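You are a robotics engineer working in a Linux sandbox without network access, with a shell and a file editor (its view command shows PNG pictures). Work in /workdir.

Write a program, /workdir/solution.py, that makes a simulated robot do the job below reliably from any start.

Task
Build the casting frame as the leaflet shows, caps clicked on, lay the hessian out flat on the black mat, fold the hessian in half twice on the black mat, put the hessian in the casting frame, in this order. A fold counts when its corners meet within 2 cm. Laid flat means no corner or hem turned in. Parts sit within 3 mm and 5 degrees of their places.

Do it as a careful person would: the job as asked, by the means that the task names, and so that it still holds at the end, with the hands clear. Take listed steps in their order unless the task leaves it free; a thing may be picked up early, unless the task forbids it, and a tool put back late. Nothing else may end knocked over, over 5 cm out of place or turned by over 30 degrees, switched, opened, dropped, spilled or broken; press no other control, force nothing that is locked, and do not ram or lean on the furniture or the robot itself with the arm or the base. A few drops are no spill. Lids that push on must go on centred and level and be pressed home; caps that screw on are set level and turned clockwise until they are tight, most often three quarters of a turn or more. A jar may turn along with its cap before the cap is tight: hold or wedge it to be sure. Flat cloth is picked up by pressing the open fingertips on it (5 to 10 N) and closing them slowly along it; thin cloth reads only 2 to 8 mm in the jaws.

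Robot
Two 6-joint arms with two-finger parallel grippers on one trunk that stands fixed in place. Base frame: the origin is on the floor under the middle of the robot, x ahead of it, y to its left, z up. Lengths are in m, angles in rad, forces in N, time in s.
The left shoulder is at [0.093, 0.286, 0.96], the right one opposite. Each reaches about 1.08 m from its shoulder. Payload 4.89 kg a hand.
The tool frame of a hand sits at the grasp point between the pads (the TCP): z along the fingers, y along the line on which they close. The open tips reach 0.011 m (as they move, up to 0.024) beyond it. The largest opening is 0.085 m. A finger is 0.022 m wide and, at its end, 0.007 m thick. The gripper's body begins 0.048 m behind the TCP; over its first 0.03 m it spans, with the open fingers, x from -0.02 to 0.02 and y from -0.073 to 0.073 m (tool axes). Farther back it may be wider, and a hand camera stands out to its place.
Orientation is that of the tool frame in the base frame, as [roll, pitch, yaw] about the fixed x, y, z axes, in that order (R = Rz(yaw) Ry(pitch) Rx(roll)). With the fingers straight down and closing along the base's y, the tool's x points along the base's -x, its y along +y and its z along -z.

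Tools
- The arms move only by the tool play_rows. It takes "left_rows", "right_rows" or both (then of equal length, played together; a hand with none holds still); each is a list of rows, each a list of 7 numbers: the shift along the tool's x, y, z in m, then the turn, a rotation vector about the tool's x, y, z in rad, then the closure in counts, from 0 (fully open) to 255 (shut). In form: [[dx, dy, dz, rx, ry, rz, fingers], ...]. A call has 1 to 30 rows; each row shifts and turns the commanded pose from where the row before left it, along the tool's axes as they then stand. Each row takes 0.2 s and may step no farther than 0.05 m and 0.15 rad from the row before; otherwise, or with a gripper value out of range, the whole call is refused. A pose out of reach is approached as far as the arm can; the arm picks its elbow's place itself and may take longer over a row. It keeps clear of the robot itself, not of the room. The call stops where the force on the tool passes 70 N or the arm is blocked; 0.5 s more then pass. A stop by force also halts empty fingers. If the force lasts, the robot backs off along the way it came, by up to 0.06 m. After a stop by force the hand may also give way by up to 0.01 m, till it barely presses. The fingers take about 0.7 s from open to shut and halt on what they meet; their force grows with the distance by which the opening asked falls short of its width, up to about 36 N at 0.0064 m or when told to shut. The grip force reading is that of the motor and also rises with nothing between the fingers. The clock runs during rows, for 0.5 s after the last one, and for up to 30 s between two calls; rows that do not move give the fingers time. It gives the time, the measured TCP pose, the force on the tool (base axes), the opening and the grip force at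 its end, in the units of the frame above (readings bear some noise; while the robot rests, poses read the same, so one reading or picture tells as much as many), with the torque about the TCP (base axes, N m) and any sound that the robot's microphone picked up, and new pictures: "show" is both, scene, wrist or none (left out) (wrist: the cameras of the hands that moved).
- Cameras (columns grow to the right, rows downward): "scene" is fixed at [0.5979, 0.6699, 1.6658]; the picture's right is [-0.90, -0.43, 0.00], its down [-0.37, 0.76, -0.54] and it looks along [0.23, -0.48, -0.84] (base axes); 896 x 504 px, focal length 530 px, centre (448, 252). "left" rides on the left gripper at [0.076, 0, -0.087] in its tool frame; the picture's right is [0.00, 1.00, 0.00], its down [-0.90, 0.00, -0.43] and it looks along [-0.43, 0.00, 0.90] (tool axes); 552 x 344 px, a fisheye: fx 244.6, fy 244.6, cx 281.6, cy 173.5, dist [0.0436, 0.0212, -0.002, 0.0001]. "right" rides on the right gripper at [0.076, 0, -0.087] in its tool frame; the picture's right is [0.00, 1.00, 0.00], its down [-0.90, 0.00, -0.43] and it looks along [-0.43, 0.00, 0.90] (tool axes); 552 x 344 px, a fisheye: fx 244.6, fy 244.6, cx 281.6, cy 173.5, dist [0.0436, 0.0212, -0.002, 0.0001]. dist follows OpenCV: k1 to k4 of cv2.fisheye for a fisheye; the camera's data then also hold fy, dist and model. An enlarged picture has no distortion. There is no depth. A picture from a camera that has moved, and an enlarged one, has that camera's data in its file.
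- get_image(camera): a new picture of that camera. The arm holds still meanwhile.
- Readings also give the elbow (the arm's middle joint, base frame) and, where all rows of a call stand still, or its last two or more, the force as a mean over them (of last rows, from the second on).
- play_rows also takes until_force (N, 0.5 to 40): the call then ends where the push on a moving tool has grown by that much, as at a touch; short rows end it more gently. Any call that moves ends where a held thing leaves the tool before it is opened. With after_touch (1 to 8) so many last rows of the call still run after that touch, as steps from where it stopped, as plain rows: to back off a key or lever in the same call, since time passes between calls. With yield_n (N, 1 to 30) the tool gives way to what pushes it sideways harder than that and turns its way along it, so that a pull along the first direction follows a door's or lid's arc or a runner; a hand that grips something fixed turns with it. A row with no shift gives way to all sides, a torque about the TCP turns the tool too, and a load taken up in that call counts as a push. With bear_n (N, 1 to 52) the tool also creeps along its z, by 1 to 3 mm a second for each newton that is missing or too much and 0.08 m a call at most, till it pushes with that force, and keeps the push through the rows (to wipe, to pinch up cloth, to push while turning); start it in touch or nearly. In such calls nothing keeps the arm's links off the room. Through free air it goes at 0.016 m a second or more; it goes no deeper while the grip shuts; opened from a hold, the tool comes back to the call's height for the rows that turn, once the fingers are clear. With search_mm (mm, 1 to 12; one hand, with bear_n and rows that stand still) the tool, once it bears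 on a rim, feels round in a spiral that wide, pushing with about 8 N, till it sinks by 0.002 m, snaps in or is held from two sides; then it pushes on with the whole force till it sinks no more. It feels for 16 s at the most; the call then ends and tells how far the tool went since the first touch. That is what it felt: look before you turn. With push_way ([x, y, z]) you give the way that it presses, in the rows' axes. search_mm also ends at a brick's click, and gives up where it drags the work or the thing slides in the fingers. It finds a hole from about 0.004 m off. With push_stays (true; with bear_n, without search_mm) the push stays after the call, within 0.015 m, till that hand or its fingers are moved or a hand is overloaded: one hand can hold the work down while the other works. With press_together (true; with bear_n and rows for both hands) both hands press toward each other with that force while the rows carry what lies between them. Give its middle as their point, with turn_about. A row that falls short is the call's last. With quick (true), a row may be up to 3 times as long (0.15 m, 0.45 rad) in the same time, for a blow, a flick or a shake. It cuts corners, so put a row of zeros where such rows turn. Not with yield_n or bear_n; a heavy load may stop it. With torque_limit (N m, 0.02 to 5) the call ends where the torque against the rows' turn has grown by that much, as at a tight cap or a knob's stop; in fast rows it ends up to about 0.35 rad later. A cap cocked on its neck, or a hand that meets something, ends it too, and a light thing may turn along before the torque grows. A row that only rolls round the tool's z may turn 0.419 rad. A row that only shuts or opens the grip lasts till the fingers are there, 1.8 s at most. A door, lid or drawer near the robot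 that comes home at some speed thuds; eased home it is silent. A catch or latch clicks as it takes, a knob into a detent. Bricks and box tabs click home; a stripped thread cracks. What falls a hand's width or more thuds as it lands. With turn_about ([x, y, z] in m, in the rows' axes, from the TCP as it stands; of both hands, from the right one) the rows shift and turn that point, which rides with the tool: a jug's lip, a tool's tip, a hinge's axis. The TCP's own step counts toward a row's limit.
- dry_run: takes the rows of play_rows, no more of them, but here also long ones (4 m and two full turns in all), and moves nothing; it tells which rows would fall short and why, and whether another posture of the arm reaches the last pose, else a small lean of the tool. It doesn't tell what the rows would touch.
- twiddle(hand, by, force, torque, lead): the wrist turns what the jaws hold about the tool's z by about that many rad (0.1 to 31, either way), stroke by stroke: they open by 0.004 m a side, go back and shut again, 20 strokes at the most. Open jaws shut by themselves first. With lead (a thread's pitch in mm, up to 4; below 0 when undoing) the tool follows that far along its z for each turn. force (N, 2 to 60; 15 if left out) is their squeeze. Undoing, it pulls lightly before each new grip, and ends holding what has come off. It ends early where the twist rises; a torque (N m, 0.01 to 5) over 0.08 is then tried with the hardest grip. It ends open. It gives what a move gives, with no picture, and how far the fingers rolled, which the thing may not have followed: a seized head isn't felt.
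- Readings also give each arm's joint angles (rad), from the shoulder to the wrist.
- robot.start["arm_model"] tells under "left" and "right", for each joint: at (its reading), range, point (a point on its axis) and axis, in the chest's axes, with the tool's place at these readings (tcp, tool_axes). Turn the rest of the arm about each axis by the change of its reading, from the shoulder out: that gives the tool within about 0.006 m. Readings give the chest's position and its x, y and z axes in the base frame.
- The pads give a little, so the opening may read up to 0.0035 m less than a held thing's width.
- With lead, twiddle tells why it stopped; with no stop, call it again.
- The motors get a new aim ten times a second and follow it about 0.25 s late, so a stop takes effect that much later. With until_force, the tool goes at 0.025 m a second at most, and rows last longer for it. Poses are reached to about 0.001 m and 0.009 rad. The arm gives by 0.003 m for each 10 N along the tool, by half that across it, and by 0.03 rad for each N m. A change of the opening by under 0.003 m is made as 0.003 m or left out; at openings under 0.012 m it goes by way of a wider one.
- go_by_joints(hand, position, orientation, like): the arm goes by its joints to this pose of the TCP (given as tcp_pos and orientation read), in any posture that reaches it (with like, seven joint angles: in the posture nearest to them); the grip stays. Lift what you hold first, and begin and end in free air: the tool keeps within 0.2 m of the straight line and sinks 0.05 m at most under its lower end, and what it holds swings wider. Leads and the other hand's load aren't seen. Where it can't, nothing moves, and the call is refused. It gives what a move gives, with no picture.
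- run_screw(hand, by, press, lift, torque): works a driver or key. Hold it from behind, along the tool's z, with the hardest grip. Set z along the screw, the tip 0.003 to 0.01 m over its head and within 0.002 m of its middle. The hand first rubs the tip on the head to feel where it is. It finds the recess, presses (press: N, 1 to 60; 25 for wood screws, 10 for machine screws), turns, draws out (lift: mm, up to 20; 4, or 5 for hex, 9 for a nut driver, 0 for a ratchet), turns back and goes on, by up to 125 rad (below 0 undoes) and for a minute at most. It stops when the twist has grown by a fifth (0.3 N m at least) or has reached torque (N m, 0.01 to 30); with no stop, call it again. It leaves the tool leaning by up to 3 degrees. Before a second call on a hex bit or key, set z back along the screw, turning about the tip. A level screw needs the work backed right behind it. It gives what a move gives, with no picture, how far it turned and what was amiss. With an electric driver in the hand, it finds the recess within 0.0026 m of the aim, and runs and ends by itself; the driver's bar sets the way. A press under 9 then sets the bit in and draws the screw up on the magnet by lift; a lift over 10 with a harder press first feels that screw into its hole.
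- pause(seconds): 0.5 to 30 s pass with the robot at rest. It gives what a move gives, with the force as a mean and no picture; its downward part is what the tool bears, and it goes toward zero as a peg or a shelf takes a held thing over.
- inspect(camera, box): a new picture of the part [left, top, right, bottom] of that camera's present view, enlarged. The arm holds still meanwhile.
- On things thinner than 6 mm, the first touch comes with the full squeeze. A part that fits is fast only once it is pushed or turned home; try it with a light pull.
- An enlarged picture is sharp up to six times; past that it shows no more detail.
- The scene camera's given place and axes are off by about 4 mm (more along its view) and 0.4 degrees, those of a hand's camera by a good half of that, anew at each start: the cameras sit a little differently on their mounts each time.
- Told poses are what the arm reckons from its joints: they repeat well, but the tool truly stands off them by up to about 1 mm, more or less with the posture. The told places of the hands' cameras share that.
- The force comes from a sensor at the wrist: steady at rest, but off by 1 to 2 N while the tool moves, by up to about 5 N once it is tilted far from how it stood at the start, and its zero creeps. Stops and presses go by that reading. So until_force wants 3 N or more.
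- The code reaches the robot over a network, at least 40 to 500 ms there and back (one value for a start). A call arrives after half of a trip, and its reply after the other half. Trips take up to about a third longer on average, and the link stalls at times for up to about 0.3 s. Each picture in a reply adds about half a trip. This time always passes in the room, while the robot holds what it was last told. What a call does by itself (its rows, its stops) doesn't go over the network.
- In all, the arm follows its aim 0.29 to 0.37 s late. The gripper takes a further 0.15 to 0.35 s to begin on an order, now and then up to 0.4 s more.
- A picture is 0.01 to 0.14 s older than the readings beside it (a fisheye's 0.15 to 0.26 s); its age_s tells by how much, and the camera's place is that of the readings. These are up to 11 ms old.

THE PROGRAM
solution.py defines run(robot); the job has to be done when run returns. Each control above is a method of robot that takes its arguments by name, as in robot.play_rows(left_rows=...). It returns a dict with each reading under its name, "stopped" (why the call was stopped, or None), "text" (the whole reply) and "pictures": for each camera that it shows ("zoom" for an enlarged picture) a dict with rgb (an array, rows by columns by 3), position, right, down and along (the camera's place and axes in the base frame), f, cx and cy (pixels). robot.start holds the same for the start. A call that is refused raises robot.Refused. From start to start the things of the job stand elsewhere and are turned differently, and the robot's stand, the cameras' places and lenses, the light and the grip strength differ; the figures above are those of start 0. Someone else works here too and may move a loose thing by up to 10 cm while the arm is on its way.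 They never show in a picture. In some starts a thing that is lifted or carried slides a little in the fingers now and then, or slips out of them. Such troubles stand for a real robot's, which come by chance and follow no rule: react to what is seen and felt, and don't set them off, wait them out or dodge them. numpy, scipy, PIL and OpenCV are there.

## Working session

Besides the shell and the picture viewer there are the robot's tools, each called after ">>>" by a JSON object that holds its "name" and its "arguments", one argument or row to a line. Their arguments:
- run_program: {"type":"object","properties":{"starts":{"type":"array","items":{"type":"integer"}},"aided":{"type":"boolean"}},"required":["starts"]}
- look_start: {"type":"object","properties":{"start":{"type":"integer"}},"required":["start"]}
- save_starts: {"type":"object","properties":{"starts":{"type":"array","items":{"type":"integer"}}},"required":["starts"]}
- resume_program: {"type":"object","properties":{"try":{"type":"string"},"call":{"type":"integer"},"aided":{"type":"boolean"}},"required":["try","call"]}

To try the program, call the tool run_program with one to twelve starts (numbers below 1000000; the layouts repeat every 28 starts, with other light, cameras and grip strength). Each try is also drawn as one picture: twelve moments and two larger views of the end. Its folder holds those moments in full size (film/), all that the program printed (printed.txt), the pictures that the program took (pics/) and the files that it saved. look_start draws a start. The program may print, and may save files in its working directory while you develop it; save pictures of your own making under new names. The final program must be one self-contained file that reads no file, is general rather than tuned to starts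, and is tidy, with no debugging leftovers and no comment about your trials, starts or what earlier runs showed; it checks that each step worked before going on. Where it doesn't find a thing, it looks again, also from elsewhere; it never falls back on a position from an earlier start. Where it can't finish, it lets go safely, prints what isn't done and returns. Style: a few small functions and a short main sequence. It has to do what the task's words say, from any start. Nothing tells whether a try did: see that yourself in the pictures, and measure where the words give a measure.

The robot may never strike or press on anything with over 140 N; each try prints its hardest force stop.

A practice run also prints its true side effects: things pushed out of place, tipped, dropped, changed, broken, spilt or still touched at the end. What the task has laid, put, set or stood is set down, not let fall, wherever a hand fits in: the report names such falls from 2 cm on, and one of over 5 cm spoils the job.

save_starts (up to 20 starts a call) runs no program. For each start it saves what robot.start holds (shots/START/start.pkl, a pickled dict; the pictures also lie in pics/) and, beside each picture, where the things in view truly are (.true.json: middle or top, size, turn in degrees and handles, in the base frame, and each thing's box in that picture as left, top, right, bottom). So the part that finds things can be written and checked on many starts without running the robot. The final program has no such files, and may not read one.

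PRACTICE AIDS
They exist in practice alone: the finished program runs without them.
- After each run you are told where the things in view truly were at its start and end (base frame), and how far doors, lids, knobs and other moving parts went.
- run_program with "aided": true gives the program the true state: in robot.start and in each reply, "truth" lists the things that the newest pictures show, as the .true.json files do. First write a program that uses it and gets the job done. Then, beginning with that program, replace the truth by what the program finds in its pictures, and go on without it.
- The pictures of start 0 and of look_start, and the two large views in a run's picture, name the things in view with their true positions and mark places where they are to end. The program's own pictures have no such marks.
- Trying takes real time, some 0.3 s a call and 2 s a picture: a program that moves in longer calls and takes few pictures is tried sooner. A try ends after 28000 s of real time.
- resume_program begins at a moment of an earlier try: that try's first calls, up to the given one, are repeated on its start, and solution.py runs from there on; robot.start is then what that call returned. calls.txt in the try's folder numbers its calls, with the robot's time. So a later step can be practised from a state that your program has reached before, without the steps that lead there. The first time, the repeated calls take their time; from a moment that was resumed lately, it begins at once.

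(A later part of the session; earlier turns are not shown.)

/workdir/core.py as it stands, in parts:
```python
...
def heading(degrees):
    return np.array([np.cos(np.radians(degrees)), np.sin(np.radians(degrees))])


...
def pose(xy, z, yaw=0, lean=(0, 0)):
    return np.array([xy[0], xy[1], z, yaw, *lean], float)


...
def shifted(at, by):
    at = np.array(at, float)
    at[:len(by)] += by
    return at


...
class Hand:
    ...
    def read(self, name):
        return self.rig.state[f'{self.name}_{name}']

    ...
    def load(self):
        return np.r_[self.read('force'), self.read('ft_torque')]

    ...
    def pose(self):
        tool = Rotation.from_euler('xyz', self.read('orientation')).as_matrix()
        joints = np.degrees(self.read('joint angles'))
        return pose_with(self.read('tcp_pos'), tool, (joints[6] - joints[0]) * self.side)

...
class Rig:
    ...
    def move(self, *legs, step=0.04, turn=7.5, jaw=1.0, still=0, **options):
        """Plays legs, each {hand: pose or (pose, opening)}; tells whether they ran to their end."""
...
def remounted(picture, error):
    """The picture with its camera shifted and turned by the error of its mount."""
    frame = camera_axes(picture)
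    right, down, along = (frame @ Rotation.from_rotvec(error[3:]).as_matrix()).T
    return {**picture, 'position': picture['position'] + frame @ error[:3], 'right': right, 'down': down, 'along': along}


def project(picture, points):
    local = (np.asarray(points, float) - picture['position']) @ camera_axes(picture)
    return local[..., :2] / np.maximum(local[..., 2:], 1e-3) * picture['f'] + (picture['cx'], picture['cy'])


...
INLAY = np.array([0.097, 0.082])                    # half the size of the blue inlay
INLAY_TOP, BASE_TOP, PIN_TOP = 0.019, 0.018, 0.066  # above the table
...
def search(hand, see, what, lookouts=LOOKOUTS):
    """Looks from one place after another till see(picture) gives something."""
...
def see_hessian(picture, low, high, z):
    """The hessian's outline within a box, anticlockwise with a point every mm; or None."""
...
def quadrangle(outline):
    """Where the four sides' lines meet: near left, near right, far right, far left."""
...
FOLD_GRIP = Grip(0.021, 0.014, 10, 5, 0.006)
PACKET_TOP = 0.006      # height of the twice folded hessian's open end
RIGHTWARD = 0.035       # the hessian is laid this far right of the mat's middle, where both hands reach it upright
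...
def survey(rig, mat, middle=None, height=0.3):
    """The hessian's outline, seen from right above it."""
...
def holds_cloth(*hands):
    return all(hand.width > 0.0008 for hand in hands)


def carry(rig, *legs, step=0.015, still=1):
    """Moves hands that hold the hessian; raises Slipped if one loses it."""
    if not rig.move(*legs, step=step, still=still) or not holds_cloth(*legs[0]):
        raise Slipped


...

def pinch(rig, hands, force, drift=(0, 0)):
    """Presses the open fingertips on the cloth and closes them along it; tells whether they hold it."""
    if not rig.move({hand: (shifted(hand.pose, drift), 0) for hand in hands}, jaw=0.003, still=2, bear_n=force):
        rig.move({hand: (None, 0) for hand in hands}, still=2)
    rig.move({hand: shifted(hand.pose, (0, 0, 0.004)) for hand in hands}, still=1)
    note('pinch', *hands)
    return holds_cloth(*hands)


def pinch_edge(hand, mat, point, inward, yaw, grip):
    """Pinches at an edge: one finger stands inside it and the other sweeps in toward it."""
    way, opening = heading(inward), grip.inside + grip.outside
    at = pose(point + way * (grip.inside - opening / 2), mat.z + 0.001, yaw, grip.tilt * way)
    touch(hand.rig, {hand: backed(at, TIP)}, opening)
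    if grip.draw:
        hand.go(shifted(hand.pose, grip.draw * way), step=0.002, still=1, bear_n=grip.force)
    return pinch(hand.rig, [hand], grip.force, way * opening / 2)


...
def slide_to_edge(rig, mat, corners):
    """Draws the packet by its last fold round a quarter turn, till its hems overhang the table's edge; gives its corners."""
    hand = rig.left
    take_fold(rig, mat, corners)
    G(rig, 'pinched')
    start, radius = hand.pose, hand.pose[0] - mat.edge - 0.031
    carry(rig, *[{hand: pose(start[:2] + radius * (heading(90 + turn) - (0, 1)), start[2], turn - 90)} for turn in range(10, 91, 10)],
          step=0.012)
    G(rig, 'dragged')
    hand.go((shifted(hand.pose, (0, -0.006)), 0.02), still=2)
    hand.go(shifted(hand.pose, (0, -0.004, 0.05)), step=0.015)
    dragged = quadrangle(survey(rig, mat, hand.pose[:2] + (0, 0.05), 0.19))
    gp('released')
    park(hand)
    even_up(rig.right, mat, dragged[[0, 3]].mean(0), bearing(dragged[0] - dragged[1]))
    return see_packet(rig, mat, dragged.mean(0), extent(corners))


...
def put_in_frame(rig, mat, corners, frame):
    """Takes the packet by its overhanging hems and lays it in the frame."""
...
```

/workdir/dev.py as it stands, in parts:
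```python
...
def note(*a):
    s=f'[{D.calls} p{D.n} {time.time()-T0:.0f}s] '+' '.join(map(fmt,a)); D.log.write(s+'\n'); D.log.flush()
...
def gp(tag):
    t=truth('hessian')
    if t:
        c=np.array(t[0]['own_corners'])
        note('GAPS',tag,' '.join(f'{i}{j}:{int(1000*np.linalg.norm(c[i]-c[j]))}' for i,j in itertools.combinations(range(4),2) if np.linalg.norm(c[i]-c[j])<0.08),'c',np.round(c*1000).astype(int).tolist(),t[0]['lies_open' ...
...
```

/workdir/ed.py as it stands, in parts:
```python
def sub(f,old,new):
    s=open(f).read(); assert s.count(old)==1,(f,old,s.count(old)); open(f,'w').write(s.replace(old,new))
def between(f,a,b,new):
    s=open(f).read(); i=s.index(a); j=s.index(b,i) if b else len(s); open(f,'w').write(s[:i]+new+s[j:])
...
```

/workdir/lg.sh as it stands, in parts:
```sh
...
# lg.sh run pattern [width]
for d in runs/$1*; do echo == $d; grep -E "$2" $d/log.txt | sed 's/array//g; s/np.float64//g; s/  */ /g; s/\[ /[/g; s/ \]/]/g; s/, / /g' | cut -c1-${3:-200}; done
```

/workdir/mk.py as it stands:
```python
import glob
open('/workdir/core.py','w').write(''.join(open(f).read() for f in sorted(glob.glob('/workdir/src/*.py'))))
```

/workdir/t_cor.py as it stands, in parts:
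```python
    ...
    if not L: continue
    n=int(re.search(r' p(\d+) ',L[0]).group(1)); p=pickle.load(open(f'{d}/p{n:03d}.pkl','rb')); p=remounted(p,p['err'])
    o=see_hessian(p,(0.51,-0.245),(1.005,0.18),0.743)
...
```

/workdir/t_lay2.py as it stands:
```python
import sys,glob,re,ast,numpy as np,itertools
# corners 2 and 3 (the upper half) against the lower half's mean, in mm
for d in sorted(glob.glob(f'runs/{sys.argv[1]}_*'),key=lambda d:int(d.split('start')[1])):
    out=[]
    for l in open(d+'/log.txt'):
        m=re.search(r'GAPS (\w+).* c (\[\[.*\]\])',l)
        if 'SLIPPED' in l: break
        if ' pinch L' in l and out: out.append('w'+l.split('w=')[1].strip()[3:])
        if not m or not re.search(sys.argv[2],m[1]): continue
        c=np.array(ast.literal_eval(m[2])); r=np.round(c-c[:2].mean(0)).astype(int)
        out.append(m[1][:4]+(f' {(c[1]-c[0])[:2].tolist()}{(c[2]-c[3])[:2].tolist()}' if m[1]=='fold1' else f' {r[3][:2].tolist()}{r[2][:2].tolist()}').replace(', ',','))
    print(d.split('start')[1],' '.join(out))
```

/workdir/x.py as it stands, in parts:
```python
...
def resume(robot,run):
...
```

```bash
cd /workdir; cat dev.py x.py final.py drv_once.py drv_cloth.py sz.py; python3 sz.py 5 340 0.11 093_100:41:2 093_100:42:2 093_100:44 093_100:48 093_100:54 093_109:36:2 093_109:37:2 093_109:39 093_109:43 093_109:46 093_104:58:2 093_104:59:2 093_104:61 093_104:65 093_104:71
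```

```text
"""development hooks: logging, saving of pictures, truth"""
import sys,pickle,time,os
sys.path.insert(0,'/workdir')
import numpy as np, core
from core import *
np.set_printoptions(precision=4,suppress=True,linewidth=200)
T0=time.time()
class D: n=0; calls=0; truth=None; rig=None; log=open('log.txt','w'); quiet=()
def fmt(a):
    if isinstance(a,Hand): return f"{a.name[0].upper()}{np.round(a.pose[:3],4)}{np.round(a.pose[3:],1)} F{a.read('force')} T{a.read('ft_torque')} w={a.width}"
    if isinstance(a,(float,np.floating)): return '%.4f'%a
    return str(a).replace('\n','')
def note(*a):
    s=f'[{D.calls} p{D.n} {time.time()-T0:.0f}s] '+' '.join(map(fmt,a)); D.log.write(s+'\n'); D.log.flush()
core.note=note
class Spy:
    def __init__(s,r): s.r=r; s.start=r.start; s.Refused=r.Refused
    def __getattr__(s,k):
        f=getattr(s.r,k)
        def call(**kw):
            rep=f(**kw); D.calls+=1
            if rep.get('truth'): D.truth=rep['truth']
            if k in('inspect','get_image'):
                D.n+=1; p=dict(list(rep['pictures'].values())[0]); p['truth']=rep.get('truth'); p['cam']=kw['camera']
                if D.rig: p['read']={k:v for k,v in D.rig.state.items() if k not in('pictures','text','arm_model','truth')}; p['cast']=getattr(D.rig,kw['camera']).cast if kw['camera']!='scene' else None; p['err']=getattr(D.rig,kw['camera']).mount_error.copy() if kw['camera']!='scene' else None
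                pickle.dump(p,open('p%03d.pkl'%D.n,'wb'))
            else:
                ex={a:v for a,v in rep.items() if 'joints allow' not in a and not a.startswith(('stops so','stopped in','left_','right_','chest','time_s','text','pictures','truth')) and v is not None and 'as much as was asked' not in str(v)}
                if ex: note('   *',str(ex)[:300])
            return rep
        return call
def rig_for(robot):
    D.rig=Rig(Spy(robot)); return D.rig
def truth(name): return [t for t in D.truth or [] if t['name']==name]
def scene(rig,P=(0.785,-0.015,0.78),r=100):
    if not hasattr(D,'sc'): D.sc=rig.robot.r.get_image(camera='scene')['pictures']['scene']; D.calls+=1
    u,v=project(D.sc,P); return rig.robot.inspect(camera='scene',box=[int(b) for b in (max(0,u-r),max(0,v-r),min(895,u+r),min(503,v+r))])
core.truth=truth
def diag_truth():
    t=truth('hessian')
    if not t: return None
    c=np.array(t[0]['own_corners']); return np.linalg.norm(c[0]-c[2])-np.linalg.norm(c[1]-c[3])
core.diag_truth=diag_truth
def gp(tag):
    t=truth('hessian')
    if t:
        c=np.array(t[0]['own_corners'])
        note('GAPS',tag,' '.join(f'{i}{j}:{int(1000*np.linalg.norm(c[i]-c[j]))}' for i,j in itertools.combinations(range(4),2) if np.linalg.norm(c[i]-c[j])<0.08),'c',np.round(c*1000).astype(int).tolist(),t[0]['lies_open'],t[0]['top_z'])
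core.gp=gp
def G(g,t): g.robot.get_image(camera='scene'); gp(t)
core.G=G
core.rig_for=rig_for
def save_state(rig,F,mat): pickle.dump((tuple(F),tuple(mat),(rig.left.mount_error,rig.left.cast,rig.right.cast)),open('state.pk','wb'))
core.save_state=save_state
from dev import *
import glob
def resume(robot,run):
    g=rig_for(robot); st=os.path.basename(os.getcwd())
    f=[f for f in glob.glob(f'/workdir/runs/{run}_*/state.pk')]
    f=f[0] if len(f)==1 else [a for a in f if a.split('/')[-2].split('_')[1]==st.split('_')[-1]][0]
    F,mat,e=pickle.load(open(f,'rb')); pickle.dump((F,mat,e),open('state.pk','wb'))
    g.left.mount_error,g.left.cast,g.right.cast=e if len(e)==3 else (e,np.array((0.04,-0.03,0)),np.array((0.04,-0.03,0)))
    if len(F)==3:
        P=[pickle.load(open(os.path.dirname(f)+'/p00%d.pkl'%i,'rb')) for i in range(2,7)]
        F=(*F,rim_shades(P,np.r_[F[0],F[2]+INLAY_TOP,F[1]]))
    return g,g.left,g.right,Frame(*F),Mat(*mat)
def side_view(R,x=0.735,y=-0.19):
    R.go((pose((0.70,-0.25),0.9,90,(0,40)),OPEN),pose((x,y),0.775,90,(0,50)),still=2)
def sv(R): return R.rig.robot.inspect(camera="right",box=[170,150,330,230])
"""strips the development statements from src/*.py and writes the self-contained solution.py"""
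import ast,glob,sys,re
text=''.join(open(f).read() for f in sorted(glob.glob('/workdir/src/*.py'))).replace('rig_for(robot)','Rig(robot)')
def dev(n):
    if isinstance(n,ast.Import): return n.names[0].name=='traceback'
    if not isinstance(n,ast.Expr): return False
    v=n.value.body if isinstance(n.value,ast.IfExp) else n.value
    return isinstance(v,ast.Call) and isinstance(v.func,ast.Name) and v.func.id in('note','gp','G')
lines=text.split('\n'); drop=set(); keep=set()
for n in ast.walk(ast.parse(text)):
    if isinstance(n,ast.stmt):
        (drop.update(range(n.lineno,n.end_lineno+1)) if dev(n) else keep.add(n.lineno))
    if getattr(n,'orelse',None) and isinstance(n.orelse,list) and all(map(dev,n.orelse)): drop.add(n.orelse[0].lineno-1)
assert not drop&keep,drop&keep
out='\n'.join(l for i,l in enumerate(lines,1) if i not in drop)
ast.parse(out); assert not re.search(r'\b(note|gp|G|truth|diag_truth|save_state|traceback)\(',out)
open(sys.argv[1] if len(sys.argv)>1 else '/workdir/solution.py','w').write(out); print(len(out.split('\n')),'lines')
import sys; sys.path.insert(0,'/workdir')
import dev, core
whole=core.fold_into_frame
def once(*a):
    core.TRIES=1; whole(*a)
core.fold_into_frame=once
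def run(robot):
    core.run(robot)
import sys; sys.path.insert(0,'/workdir')
import dev, core
core.build_frame=lambda *a:None
core.TRIES=2
def run(robot):
    core.run(robot)
import sys,pickle,cv2,numpy as np,glob
from core import project
# sz.py cols width half run:pic[:corner] ... : crops round the true hessian (or one of its corners), corners marked
cols,w,half=int(sys.argv[1]),int(sys.argv[2]),float(sys.argv[3]); ims=[]
for a in sys.argv[4:]:
    n,k,*c=a.split(':'); p=pickle.load(open(glob.glob('runs/'+n.replace('_','_start')+'*')[0]+f'/p{int(k):03d}.pkl','rb')); im=np.ascontiguousarray(p['rgb'][...,::-1])
    t=[t for t in p['truth'] if t['name']=='hessian'][0]; P=np.array(t['own_corners'][int(c[0])] if c else t['centre']); u,v=project(p,P)
    r=int(half*p['f']/((P-p['position'])@p['along'])); im=cv2.resize(cv2.getRectSubPix(im,(2*r,2*r),(float(u),float(v))),(w,w),interpolation=cv2.INTER_CUBIC)
    im=np.uint8(np.clip(im*(230/np.percentile(im,99)),0,255))
    for i,q in enumerate(project(p,t['own_corners'])): cv2.circle(im,tuple(np.int32((q-(u,v))*w/2/r+w/2).tolist()),2,((255,0,0),(0,255,0),(0,0,255),(255,255,255))[i],-1)
    cv2.putText(im,a,(4,14),0,0.5,(0,255,255),1); ims.append(im)
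while len(ims)%cols: ims.append(ims[0]*0)
cv2.imwrite('v/a.jpg',np.vstack([np.hstack(ims[i:i+cols]) for i in range(0,len(ims),cols)]),[1,88])
```

View /workdir/v/a.jpg

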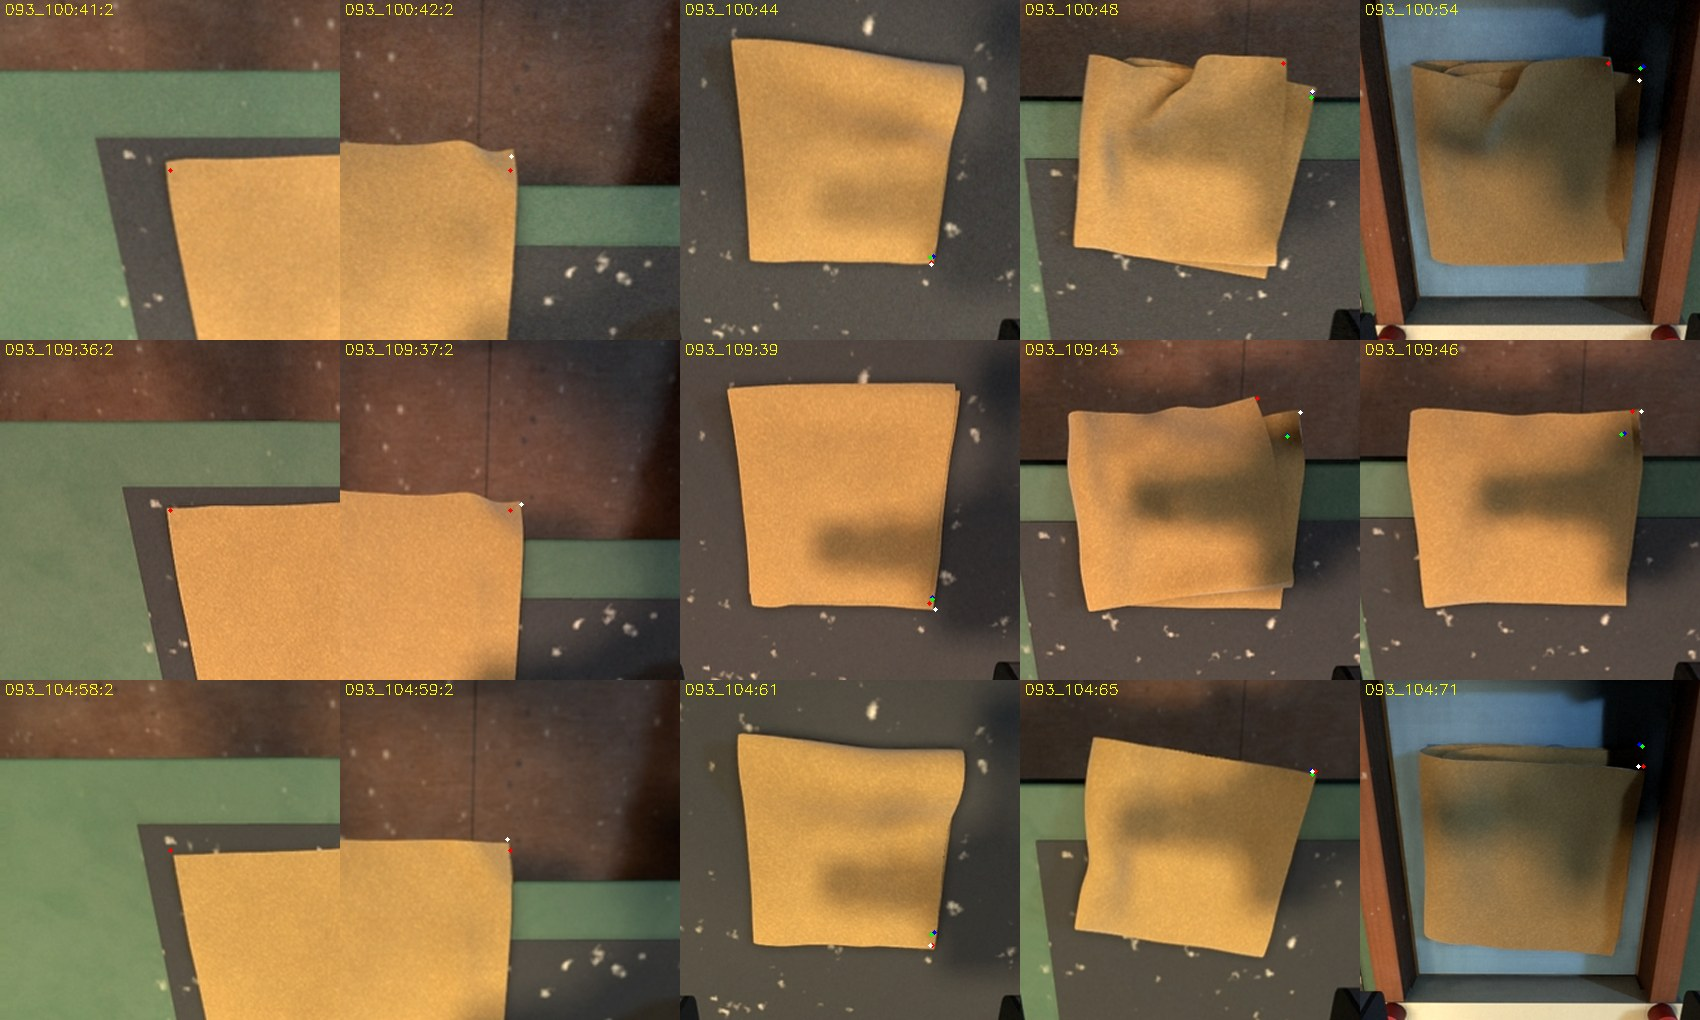

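```bash
cd /workdir; python3 t_st.py 093 | cut -c1-260; python3 t_lay2.py 093 'fold2|pinched|dragged|released|gripped|frame' | cut -c1-220
```

```text
98 hand[231] lay(35) flat(100,z1,d-3) f1(2,2) x-5 even[15:-5,2,11] x-2 even[13:-2,1,10] fold[13:-2,1,10] pinc[12:0,1,10] drag[17:-6,1,14] rele[18:-10,2,14] x2 even[18:-10,2,14] grip[14:-2,2,12] hang[30:26,4,1] down[24:18,4,12] fram[11:3,2,9]
100 lay(35) flat(100,z5,d-2) f1(2,9) x-1 even[14:0,-2,10] fold[14:0,-2,10] pinc[13:0,-2,8] drag[32:-10,-12,10] rele[32:-10,-12,9] x-2 even[32:-10,-12,9] grip[32:-10,-12,12] hang[34:9,-18,8] down[40:19,-14,16] fram[27:2,-12,12]
101 lay(35) flat(100,z1,d-4) f1(3,4) x1 even[12:6,0,8] fold[12:6,0,8] pinc[15:10,0,7] drag[21:-10,-2,15] rele[19:-12,-2,12] x-4 even[19:-12,-2,12] grip[19:-7,-1,16] hang[44:38,-2,6] down[31:24,2,18] fram[12:2,1,8]
104 hand[231:-7,-117,0] lay(35) flat(100,z3,d-4) f1(2,10) x2 even[13:4,-2,12] fold[14:4,-3,11] pinc[17:7,-4,10] drag[14:-2,-2,12] rele[15:-2,-3,12] x-1 even[15:-2,-3,12] grip[12:-2,-2,8] hang[18:10,-3,0] down[18:11,2,2] SLIP@527/p71
108 lay(35) flat(100,z1,d-3) f1(3,4) x-1 even[11:2,2,9] fold[11:4,2,9] pinc[12:7,2,8] drag[17:-8,1,12] rele[16:-10,0,11] x-6 even[16:-10,0,11] x-2 even[17:-10,4,11] grip[15:-5,4,12] hang[33:29,6,2] down[20:14,7,12] fram[12:2,5,8]
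109 lay(35) flat(100,z4,d-7) f1(2,8) x-5 even[13:2,-2,10] fold[13:2,-2,10] pinc[27:-8,7,10] drag[31:-16,-8,10] rele[31:-18,-9,5] x-5 even[31:-18,-9,5] x-2 even[24:-14,4,17] SLIP@456/p46
110 lay(35) flat(100,z3,d-3) f1(3,6) x2 even[12:5,0,10] fold[12:6,0,8] pinc[16:10,-2,8] drag[19:-7,1,14] rele[18:-9,1,12] x0 even[18:-9,1,12] grip[19:-4,2,16] hang[34:30,0,2] down[32:24,6,18] fram[12:2,2,10]
111 lay(35) flat(100,z1,d-4) f1(2,7) x1 even[16:10,-3,10] fold[16:11,-2,10] pinc[20:16,-4,6] drag[20:-6,4,16] rele[21:-8,4,15] x-6 even[21:-8,4,15] x-3 even[21:-8,6,14] grip[19:-2,8,13] hang[43:32,4,0] down[32:21,8,12] fram[16:6,8,9]
98 fold [-1,0][-4,2] w04 pinc [2,0][0,2] drag [-6,2][-6,0] rele [-9,2][-10,1] grip [-1,4][-3,1] fram [3,4][3,0]
100 fold [2,-1][-2,-4] w069 pinc [2,0][-3,-2] drag [-2,-2][-18,-22] rele [-2,-2][-18,-22] grip [-2,-2][-18,-22] fram [6,-2][-2,-22]
101 fold [6,0][6,-2] w04 pinc [10,1][10,0] drag [-10,-2][-11,-3] rele [-11,-1][-12,-2] grip [-8,0][-6,-2] fram [2,2][3,0]
104 fold [5,-3][4,-3] w036 pinc [6,-4][8,-4] drag [-1,-2][-2,-2] rele [-2,-4][-2,-2] grip [-2,-2][-3,-2]
108 fold [6,4][2,0] w044 pinc [9,4][5,0] drag [-9,3][-7,-1] rele [-10,2][-8,-1] grip [-6,6][-4,2] fram [2,6][4,4]
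109 fold [4,0][-1,-4] w04 pinc [4,0][-19,14] drag [-10,5][-22,-21] rele [-14,3][-22,-21]
110 fold [6,0][4,0] w035 w047 pinc [11,-2][9,-2] drag [-7,2][-7,0] rele [-8,2][-10,0] grip [-4,4][-4,0] fram [2,3][3,0]
111 fold [13,-2][9,-2] w035 w049 pinc [17,-4][15,-4] drag [-5,5][-6,3] rele [-8,4][-10,2] grip [-2,8][-2,7] fram [6,10][6,7]
```

```bash
cd /workdir; for s in 100 109; do grep -n -A22 'GAPS fold2' runs/093_start$s/log.txt | cut -c1-230; echo; done; sed -n 415,430p runs/093_start109/calls.txt | cut -c1-200
```

```text
231:[480 p44 896s] GAPS fold2 01:2 02:13 03:6 12:14 13:6 23:9 c [[842, 25, 744], [843, 23, 743], [841, 20, 757], [845, 23, 749]] 0.2600 0.7660
232-[483 p45 899s] survey [ 0.7791 -0.0359] [([[0.842, 0.025, 0.744], [0.843, 0.023, 0.743], [0.841, 0.02, 0.757], [0.845, 0.023, 0.749]], 0.26, 0.766)]
233-[483 p45 899s] oblong [[ 0.7163  0.0327] [ 0.7042 -0.0995] [ 0.8492 -0.1047] [ 0.8512  0.0248]] [0.1401 0.1312] 0.9998 0.0035 0.0034
234-[489 p45 924s] pinch L[ 0.7325 -0.0354  0.7731][-95.2   9.9  -0.7] F[-3.2, 0.3, 3.8] T[-0.01, 0.01, -0.05] w=0.0069
235-[490 p46 926s] GAPS pinched 01:3 02:12 03:4 12:13 13:5 23:9 c [[843, 26, 745], [843, 23, 743], [840, 22, 756], [845, 24, 748]] 0.2300 0.7700
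236-[492 p47 946s] GAPS dragged 01:3 02:30 03:6 12:32 13:8 23:25 c [[582, -19, 741], [585, -20, 740], [566, -42, 754], [581, -22, 747]] 0.2400 0.7680
237-[497 p48 957s] survey [ 0.6387 -0.0965] [([[0.582, -0.02, 0.741], [0.585, -0.02, 0.74], [0.565, -0.042, 0.752], [0.581, -0.022, 0.747]], 0.27, 0.763)]
238-[497 p48 957s] GAPS released 01:3 02:29 03:6 12:32 13:8 23:26 c [[582, -20, 741], [585, -20, 740], [565, -42, 752], [581, -22, 747]] 0.2700 0.7630
239-[500 p49 963s] excess -0.0022
240-[500 p49 963s] GAPS even 01:3 02:29 03:6 12:32 13:8 23:26 c [[582, -20, 741], [585, -20, 740], [565, -42, 752], [581, -22, 747]] 0.2700 0.7630
241-[504 p50 969s] survey [ 0.6387 -0.0961] [([[0.582, -0.02, 0.741], [0.585, -0.02, 0.74], [0.565, -0.042, 0.752], [0.581, -0.022, 0.747]], 0.27, 0.763)]
242-[504 p50 969s] oblong [[ 0.5661 -0.0155] [ 0.5669 -0.1547] [ 0.6875 -0.1737] [ 0.7159 -0.0341]] [0.1365 0.1408] 0.9811 0.0167 0.0042
243-[507 p50 980s] faces L[ 0.5598 -0.0782  0.746 ][-97.9  84.3 -11.7] F[-1.5, -1.2, 1.4] T[0.14, 0.2, 0.2] w=0.0045
244-[508 p51 982s] GAPS gripped 01:2 02:31 03:9 12:32 13:10 23:26 c [[580, -20, 741], [582, -21, 740], [563, -43, 754], [579, -22, 750]] 0.2700 0.7640
245-[511 p52 1024s] GAPS hang 01:3 02:33 03:10 12:33 13:12 23:27 c [[857, 372, 965], [855, 371, 963], [864, 342, 978], [866, 366, 965]] 0.0800 0.9780
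246-[513 p53 1047s] GAPS down 01:5 02:38 03:18 12:40 13:23 23:26 c [[719, 370, 785], [716, 368, 781], [738, 343, 804], [735, 367, 794]] 0.2500 0.8040
247-[517 p54 1058s] oblong [[0.7056 0.374 ] [0.709  0.2371] [0.8403 0.2359] [0.8387 0.374 ]] [0.1322 0.1375] 0.9879 0.0057 0.0043
248-[517 p54 1058s] GAPS frame 01:2 02:27 03:10 12:27 13:11 23:23 c [[707, 373, 764], [708, 372, 762], [705, 350, 778], [714, 370, 771]] 0.2800 0.7820

191:[415 p39 659s] GAPS fold2 01:3 02:10 03:10 12:13 13:11 23:7 c [[837, 25, 745], [839, 26, 743], [837, 21, 755], [842, 26, 754]] 0.2500 0.7570
192-[418 p40 662s] survey [ 0.7745 -0.037 ] [([[0.837, 0.025, 0.745], [0.839, 0.026, 0.743], [0.837, 0.021, 0.755], [0.842, 0.026, 0.754]], 0.25, 0.757)]
193-[418 p40 662s] oblong [[ 0.7012  0.0293] [ 0.7025 -0.1029] [ 0.8443 -0.1027] [ 0.8452  0.0288]] [0.1429 0.1319] 1.0082 0.0030 0.0011
194-[423 p40 675s]    * {'stopped': 'stopped in row 10 (left hand): the held thing left the tool; the commanded pose is now the measured one'}
195-[425 p40 691s] pinch L[ 0.7187 -0.037   0.773 ][-89.2  10.    0.2] F[-0.1, 0.2, 1.0] T[-0.06, -0.02, 0.0] w=0.004
196-[426 p41 692s] GAPS pinched 01:2 02:24 03:11 12:26 13:12 23:27 c [[837, 26, 745], [839, 26, 743], [819, 40, 753], [842, 26, 755]] 0.2500 0.7780
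197-[428 p42 714s] GAPS dragged 01:2 02:29 03:17 12:30 13:19 23:30 c [[567, -23, 722], [568, -23, 720], [546, -44, 726], [558, -18, 736]] 0.2600 0.7770
198-[433 p43 730s] survey [ 0.6206 -0.0869] [([[0.574, -0.022, 0.717], [0.575, -0.022, 0.715], [0.552, -0.043, 0.712], [0.56, -0.019, 0.73]], 0.27, 0.761)]
199-[433 p43 730s] GAPS released 01:2 02:30 03:19 12:31 13:21 23:31 c [[574, -22, 717], [575, -22, 715], [552, -43, 712], [560, -19, 730]] 0.2700 0.7610
200-[436 p44 736s] excess -0.0053
201-[436 p44 736s] GAPS even 01:2 02:30 03:19 12:31 13:21 23:31 c [[574, -22, 717], [575, -22, 715], [552, -43, 712], [560, -19, 730]] 0.2700 0.7610
202-[442 p45 751s] excess -0.0018
203-[442 p45 751s] GAPS even 01:3 02:21 03:21 12:24 13:24 23:6 c [[575, -20, 716], [576, -21, 713], [561, -20, 732], [561, -14, 731]] 0.2600 0.7590
204-[446 p46 756s] survey [ 0.6239 -0.084 ] [([[0.575, -0.02, 0.716], [0.576, -0.021, 0.713], [0.561, -0.02, 0.732], [0.561, -0.014, 0.731]], 0.26, 0.759)]
205-[446 p46 756s] oblong [[ 0.562  -0.0111] [ 0.5596 -0.1561] [ 0.6867 -0.1561] [ 0.6884 -0.0124]] [0.1268 0.1443] 0.9943 0.0066 0.0051
206-[449 p46 767s] faces L[ 0.5591 -0.0786  0.7451][-90.4  85.1  -0.6] F[-0.2, 0.6, 1.7] T[-0.06, 0.21, -0.16] w=0.0135
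207-[454 p46 788s] faces L[ 0.5554 -0.0775  0.7454][-90.6  85.1  -0.9] F[-0.3, 0.4, 1.4] T[-0.04, 0.18, -0.14] w=0.0119
208-[456 p46 794s] SLIPPED ile "/workdir/core.py", line 1385, in fold_into_frame    return put_in_frame(rig, mat, slide_to_edge(rig, mat, packet), frame)  File "/workdir/core.py", line 1352, in put_in_frame    start = take_by_face

415 718.5 s play_rows
416 719.6 s play_rows
417 721.4 s play_rows
418 721.4 s inspect
419 724.7 s play_rows
420 726.5 s play_rows
421 728.5 s play_rows
422 730.0 s play_rows
423 732.6 s play_rows
424 738.7 s play_rows
425 740.5 s play_rows
426 740.6 s get_image
427 745.2 s play_rows
428 745.2 s get_image
429 746.6 s play_rows
430 748.2 s play_rows
```

```bash
cd /workdir; for d in runs/09[0-3]_start*; do echo "$d $(grep -E 'GAPS (fold1|even|fold2|pinched|dragged)' $d/log.txt | awk '{printf "%s:%s ", $5, $NF}') $(grep -E 'pinch L' $d/log.txt | tail -n +3 | sed 's/.*w=//' | tr '\n' ' ')"; done | cut -c1-220; python3 sz.py 8 240 0.1 $(for s in 98 100 101 104 108 109 110 111; do n=$(grep -m1 'GAPS fold2' runs/093_start$s/log.txt | sed 's/.* p\([0-9]*\) .*GAPS.*/\1/'); echo 093_$s:$n; done) $(for s in 98 100 101 104 108 109 110 111; do n=$(grep -m1 'GAPS fold2' runs/093_start$s/log.txt | sed 's/.* p\([0-9]*\) .*GAPS.*/\1/'); echo 093_$s:$((n+1)); done) $(for s in 98 100 101 104 108 109 110 111; do n=$(grep -m1 'GAPS released' runs/093_start$s/log.txt | sed 's/.* p\([0-9]*\) .*GAPS.*/\1/'); echo 093_$s:$((n)); done)
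```

```text
runs/090_start100 fold1:0.7500 even:0.7690 fold2:0.7630 pinched:0.7780 dragged:0.7810 even:0.7620  0.0027 0.0 0.0027 0.0 0.0027 0.0 0.0021 0.0024 0.0033 0.0024 
runs/090_start101 fold1:0.7500 even:0.7730 fold2:0.7660 pinched:0.7830 dragged:0.7830 even:0.7700 even:0.7670  0.0029 
runs/090_start102 fold1:0.7500 even:0.7620 fold2:0.7590 pinched:0.7680 dragged:0.7670 even:0.7590  0.0052 
runs/090_start103 fold1:0.7510 even:0.7600 even:0.7580 fold2:0.7560 pinched:0.7670 dragged:0.7700 even:0.7550  0.0048 
runs/090_start104 fold1:0.7500 even:0.7680 fold2:0.7640 pinched:0.7690 dragged:0.7680 even:0.7630  0.0024 
runs/090_start105 fold1:0.7490 even:0.7600 fold2:0.7570 pinched:0.7690 dragged:0.7670 even:0.7580 even:0.7590  0.0044 
runs/090_start106 fold1:0.7500 even:0.7720 fold2:0.7660 pinched:0.7700 dragged:0.7690 even:0.7640 even:0.7640  0.006 
runs/090_start107 fold1:0.7550 even:0.7630 even:0.7680 fold2:0.7610 pinched:0.7650 dragged:0.7650 even:0.7610  0.0064 
runs/091_start104  
runs/092_start104 pinched:0.7800  
runs/093_start100 fold1:0.7510 even:0.7740 fold2:0.7660 pinched:0.7700 dragged:0.7680 even:0.7630  0.0069 
runs/093_start101 fold1:0.7510 even:0.7720 fold2:0.7650 pinched:0.7710 dragged:0.7760 even:0.7640  0.004 
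runs/093_start104 fold1:0.7490 even:0.7710 fold2:0.7660 pinched:0.7840 dragged:0.7870 even:0.7690  0.0036 
runs/093_start108 fold1:0.7490 even:0.7640 fold2:0.7580 pinched:0.7690 dragged:0.7690 even:0.7580 even:0.7590  0.0044 
runs/093_start109 fold1:0.7520 even:0.7590 fold2:0.7570 pinched:0.7780 dragged:0.7770 even:0.7610 even:0.7590  0.004 
runs/093_start110 fold1:0.7500 even:0.7700 fold2:0.7650 pinched:0.7680 dragged:0.7710 even:0.7580  0.0035 0.0047 
runs/093_start111 fold1:0.7500 even:0.7690 fold2:0.7630 pinched:0.7660 dragged:0.7680 even:0.7580 even:0.7600  0.0035 0.0049 
runs/093_start98 fold1:0.7510 even:0.7610 even:0.7600 fold2:0.7580 pinched:0.7670 dragged:0.7710 even:0.7550  0.004 
```

View /workdir/v/a.jpg

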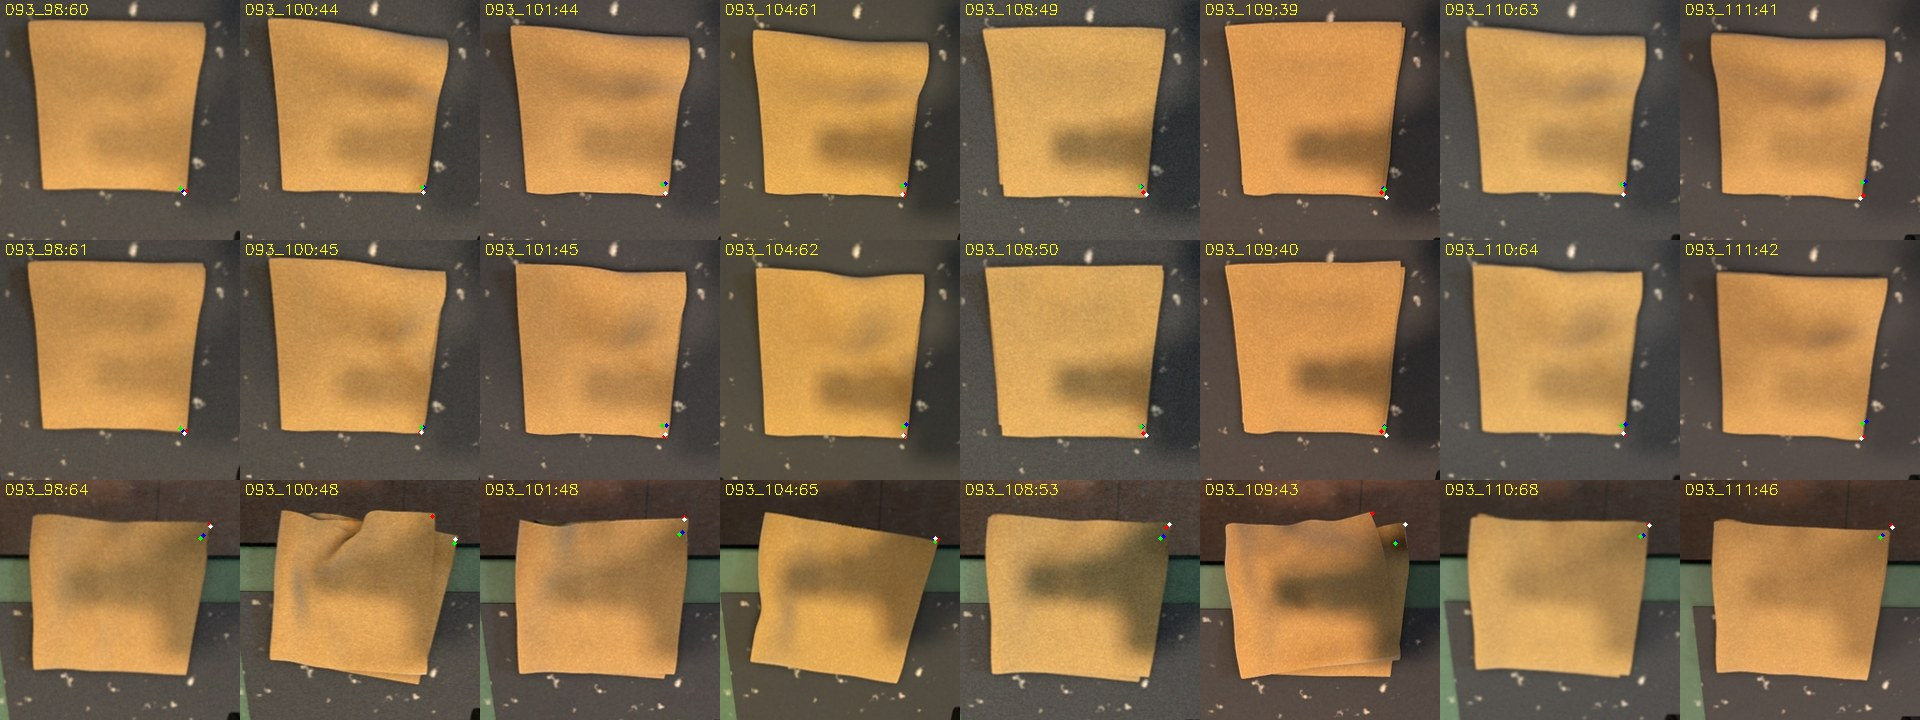

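```bash
cd /workdir; python3 - <<'E'
import pickle,glob,numpy as np,json
seen={}
for d in sorted(glob.glob('shots/*'))[:30]:
    for f in glob.glob(d+'/pics/*scene*.true.json'):
        T=json.load(open(f)); T=T if isinstance(T,list) else T.get('things',T)
        for t in T:
            seen.setdefault(t['name'],[]).append(t.get('centre') or t.get('top') or t.get('middle'))
for k,v in seen.items():
    try: v=np.array(v); print(k,len(v),v.min(0),v.max(0))
    except Exception as e: print(k,v[:2])
E
cat t_lay2.py
```

```text
long fence 60 [0.928 0.266 0.758] [1.039 0.347 0.759]
short fence 60 [0.975 0.006 0.758] [1.049 0.07  0.758]
pin cap 120 [0.62  0.444 0.749] [0.963 0.508 0.749]
hessian 30 [ 0.782 -0.016  0.759] [ 0.782 -0.016  0.759]
black mat 30 [ 0.785 -0.015  0.742] [ 0.785 -0.015  0.742]
casting frame 30 [0.77  0.305 0.761] [0.77  0.305 0.761]
red peg 25 [ 0.79  -0.26   0.748] [ 0.79  -0.26   0.748]
yellow peg 10 [ 0.85  -0.26   0.748] [ 0.85  -0.26   0.748]
import sys,glob,re,ast,numpy as np,itertools
# corners 2 and 3 (the upper half) against the lower half's mean, in mm
for d in sorted(glob.glob(f'runs/{sys.argv[1]}_*'),key=lambda d:int(d.split('start')[1])):
    out=[]
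    for l in open(d+'/log.txt'):
        m=re.search(r'GAPS (\w+).* c (\[\[.*\]\])',l)
        if 'SLIPPED' in l: break
        if ' pinch L' in l and out: out.append('w'+l.split('w=')[1].strip()[3:])
        if not m or not re.search(sys.argv[2],m[1]): continue
        c=np.array(ast.literal_eval(m[2])); r=np.round(c-c[:2].mean(0)).astype(int)
        out.append(m[1][:4]+(f' {(c[1]-c[0])[:2].tolist()}{(c[2]-c[3])[:2].tolist()}' if m[1]=='fold1' else f' {r[3][:2].tolist()}{r[2][:2].tolist()}').replace(', ',','))
    print(d.split('start')[1],' '.join(out))
```

View /workdir/start0/pics/000_scene.png

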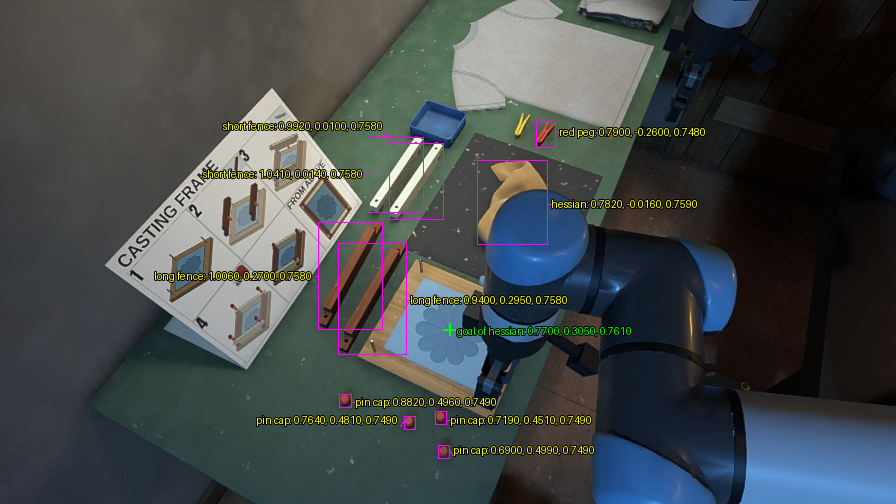

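```bash
cd /workdir; cat ed.py; python3 - <<'E'
from ed import *
between(E,'def pinch(rig','def pinch_edge','''def pinch(rig, hands, force, drift=(0, 0)):
    """Presses the open fingertips on the cloth and closes them along it; tells whether they hold it."""
    goals = {hand: hand.pose[:2] + drift for hand in hands}
    for _ in range(3):
        if rig.move({hand: (np.r_[goal, hand.pose[2:]], 0) for hand, goal in goals.items()}, jaw=0.003, still=2, bear_n=force):
            break
        for hand in hands:
            hand.opening = hand.width
    rig.move({hand: (shifted(hand.pose, (0, 0, 0.004)), 0) for hand in hands}, still=1)
    note('pinch', *hands)
    return holds_cloth(*hands)


''')
sub(E,'''    start, radius = hand.pose, hand.pose[0] - mat.edge - 0.031
    carry(rig, *[{hand: pose(start[:2] + radius * (heading(90 + turn) - (0, 1)), start[2], turn - 90)} for turn in range(10, 91, 10)],
          step=0.012)
''','''    start = hand.pose
    carry(rig, *[{hand: pose((mat.edge + x, start[1] - y), start[2], turn - 90)} for x, y, turn in TRAIL], step=0.012)
''')
sub(E,'''PACKET_TOP =''','''TRAIL = ((0.05, 0, 0), (0.028, 0.016, 14), (0.018, 0.045, 35), (0.018, 0.08, 58), (0.023, 0.115, 77), (0.031, 0.15, 90))
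PACKET_TOP =''')
E
python3 mk.py; cat > solution.py <<'E'
import sys; sys.path.insert(0,'/workdir')
from x import *
def run(robot):
    g,L,R,F,mat=resume(robot,'090')
    c=quadrangle(survey(g,mat,np.array((0.775,-0.035)),0.19)); gp('fold2')
    try: put_in_frame(g,mat,slide_to_edge(g,mat,c),F)
    except Slipped: note('SLIPPED')
    gp('frame')
E
```

```text
def sub(f,old,new):
    s=open(f).read(); assert s.count(old)==1,(f,old,s.count(old)); open(f,'w').write(s.replace(old,new))
def between(f,a,b,new):
    s=open(f).read(); i=s.index(a); j=s.index(b,i) if b else len(s); open(f,'w').write(s[:i]+new+s[j:])
A,B,C,D,E,M=('src/'+n+'.py' for n in('a_base','b_see','c_frame','d_see_cloth','e_cloth','f_main'))
```

>>> {"name": "resume_program", "arguments": {
  "try": "090_start104",
  "call": 102,
  "aided": true
}}

```text
start 104: the program ran to its end; ended at 320 s after 39 calls; force stops 0; side effects: none; picture: runs/094_start104/film.png
truly, at the start (base frame, m): long fence middle [0.943, 0.307, 0.758], turned -85.0 degrees; short fence middle [0.982, 0.033, 0.758], turned -92.0 degrees; long fence middle [1.016, 0.297, 0.758], turned -94.0 degrees; short fence middle [1.03, 0.02, 0.758], turned -90.0 degrees; pin cap middle [0.726, 0.473, 0.749], turned -5.0 degrees; pin cap middle [0.664, 0.466, 0.749], turned -34.0 degrees; pin cap middle [0.803, 0.48, 0.749], turned -33.0 degrees; pin cap middle [0.958, 0.467, 0.749], turned -16.0 degrees; hessian middle [0.782, -0.016, 0.759], its own corners [[0.764, 0.093, 0.743], [0.796, -0.004, 0.743], [0.867, -0.114, 0.743], [0.679, -0.031, 0.743]], 35% lying open; black mat top [0.785, -0.015, 0.742], turned -90.0 degrees; casting frame top [0.77, 0.305, 0.761], turned -90.0 degrees; red peg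 middle [0.79, -0.26, 0.748], turned -95.0 degrees; yellow peg middle [0.85, -0.26, 0.748], turned -86.0 degrees
truly, at the end (base frame, m): long fence middle [0.943, 0.307, 0.758], turned -85.0 degrees; short fence middle [0.982, 0.033, 0.758], turned -92.0 degrees; long fence middle [1.016, 0.297, 0.758], turned -94.0 degrees; short fence middle [1.03, 0.02, 0.758], turned -90.0 degrees; pin cap middle [0.726, 0.473, 0.749], turned -5.0 degrees; pin cap middle [0.664, 0.466, 0.749], turned -34.0 degrees; pin cap middle [0.803, 0.48, 0.749], turned -33.0 degrees; pin cap middle [0.958, 0.467, 0.749], turned -16.0 degrees; hessian middle [0.77, 0.307, 0.766], its own corners [[0.704, 0.368, 0.763], [0.704, 0.369, 0.762], [0.716, 0.367, 0.775], [0.72, 0.375, 0.774]], 28% lying open; black mat top [0.785, -0.015, 0.742], turned -90.0 degrees; casting frame top [0.77, 0.305, 0.761], turned -90.0 degrees; red peg middle [0.79, -0.26, 0.748], turned -95.0 degrees; yellow peg middle [0.85, -0.26, 0.748], turned -86.0 degrees; casting frame leaflet middle [1.172, 0.236, 0.873], turned -86.0 degrees; grey t-shirt middle [0.894, -0.53, 0.742], its own corners (two of the hem, then the upper outer ends) [[0.634, -0.712, 0.742], [0.634, -0.348, 0.743], [1.021, -0.255, 0.743], [1.021, -0.805, 0.743]], the middle of its top edge [1.118, -0.53, 0.742], 100% lying open
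```

```bash
cd /workdir; grep -v survey runs/094_start104/log.txt | cut -c1-200
```

```text
[3 p1 4s] GAPS fold2 01:3 02:14 03:12 12:14 13:12 23:2 c [[839, 26, 744], [841, 24, 743], [849, 25, 755], [848, 26, 753]] 0.2500 0.7640
[5 p2 6s] oblong [[ 0.7161  0.031 ] [ 0.7126 -0.0994] [ 0.8531 -0.1036] [ 0.8531  0.0294]] [0.1388 0.1318] 1.0096 0.0032 0.0009
[11 p2 33s] pinch L[ 0.7367 -0.0347  0.7719][-91.6   9.8  -0.4] F[-1.6, -0.4, 0.7] T[0.07, -0.06, 0.02] w=0.0036
[12 p3 34s] GAPS pinched 01:3 02:11 03:11 12:14 13:15 23:3 c [[847, 25, 745], [844, 25, 743], [854, 22, 753], [856, 24, 752]] 0.2300 0.7800
[14 p4 56s] GAPS dragged 01:4 02:16 03:15 12:20 13:19 23:11 c [[576, -61, 738], [577, -61, 734], [573, -67, 753], [579, -57, 753]] 0.2400 0.7800
[19 p5 66s] GAPS released 01:4 02:16 03:15 12:20 13:19 23:10 c [[576, -62, 737], [577, -63, 733], [572, -67, 752], [578, -59, 752]] 0.2600 0.7630
[22 p6 71s] excess -0.0024
[22 p6 71s] GAPS even 01:4 02:16 03:15 12:20 13:19 23:10 c [[576, -62, 737], [577, -63, 733], [572, -67, 752], [578, -59, 752]] 0.2600 0.7630
[26 p7 76s] oblong [[ 0.5723 -0.0544] [ 0.5643 -0.1966] [ 0.683  -0.2101] [ 0.7106 -0.0729]] [0.1295 0.1412] 1.0028 0.0073 0.0026
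[29 p7 98s] faces L[ 0.5587 -0.1187  0.7451][-97.4  84.3 -11.1] F[0.0, -1.9, 0.1] T[0.01, 0.02, 0.29] w=0.0052
[30 p8 99s] GAPS gripped 01:3 02:14 03:12 12:17 13:14 23:11 c [[573, -63, 741], [574, -63, 738], [571, -68, 754], [577, -59, 752]] 0.2600 0.7650
[33 p9 135s] GAPS hang 01:5 02:23 03:23 12:27 13:28 23:12 c [[846, 368, 966], [841, 368, 966], [868, 361, 966], [868, 369, 957]] 0.0700 0.9680
[35 p10 152s] GAPS down 01:5 02:10 03:13 12:16 13:16 23:11 c [[717, 367, 786], [713, 366, 782], [727, 366, 790], [727, 375, 783]] 0.2600 0.7970
[39 p11 162s] oblong [[0.74   0.3415] [0.7585 0.2551] [0.836  0.2165] [0.8522 0.3969]] [0.1058 0.1348] 1.1304 0.0267 0.0237
[39 p11 162s] SLIPPED
[39 p11 162s] GAPS frame 01:1 02:17 03:20 12:17 13:20 23:9 c [[704, 368, 763], [704, 369, 762], [716, 367, 775], [720, 375, 774]] 0.2800 0.7860
```

```bash
cd /workdir; cat > t_inf.py <<'E'
import sys,pickle,glob,cv2,numpy as np,re
import core; from core import *
core.note=lambda *a:None
ims=[]
for d in sorted(sum([glob.glob(f'runs/{a}*') for a in sys.argv[1:]],[])):
    try: L=open(d+'/log.txt').read().split('\n'); F,mat,e=pickle.load(open(d+'/state.pk','rb'))
    except Exception: continue
    for i,l in enumerate(L):
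        if 'GAPS down' in l:
            n=int(re.search(r' p(\d+) ',l)[1])+1
            try: p=pickle.load(open(d+f'/p{n:03d}.pkl','rb'))
            except Exception: continue
            if p['cam']=='scene': continue
            p=remounted(p,p['err']); p['cast']=p.get('cast',np.array((.04,-.03,0))); c=F[0]
            o=see_hessian(p,c-INLAY,c+INLAY,F[2]+INLAY_TOP+0.005)
            im=np.ascontiguousarray(np.uint8(255*(p['rgb'][...,::-1]/255.)**0.6))
            if o is not None: cv2.polylines(im,[np.int32(project(p,np.c_[o,0*o[:,0]+F[2]+INLAY_TOP+0.005]))],1,(0,0,255),1)
            u,v=project(p,np.r_[c,0.765]); im=cv2.resize(cv2.getRectSubPix(im,(440,440),(float(u),float(v))),(320,320),interpolation=cv2.INTER_AREA)
            cv2.putText(im,d[5:],(4,14),0,0.5,(0,255,255),1); ims.append(im)
while len(ims)%6: ims.append(ims[0]*0)
cv2.imwrite('v/a.jpg',np.vstack([np.hstack(ims[i:i+6]) for i in range(0,len(ims),6)]),[1,88])
E
python3 t_inf.py 090 093 094
```

```text
(no output)
```

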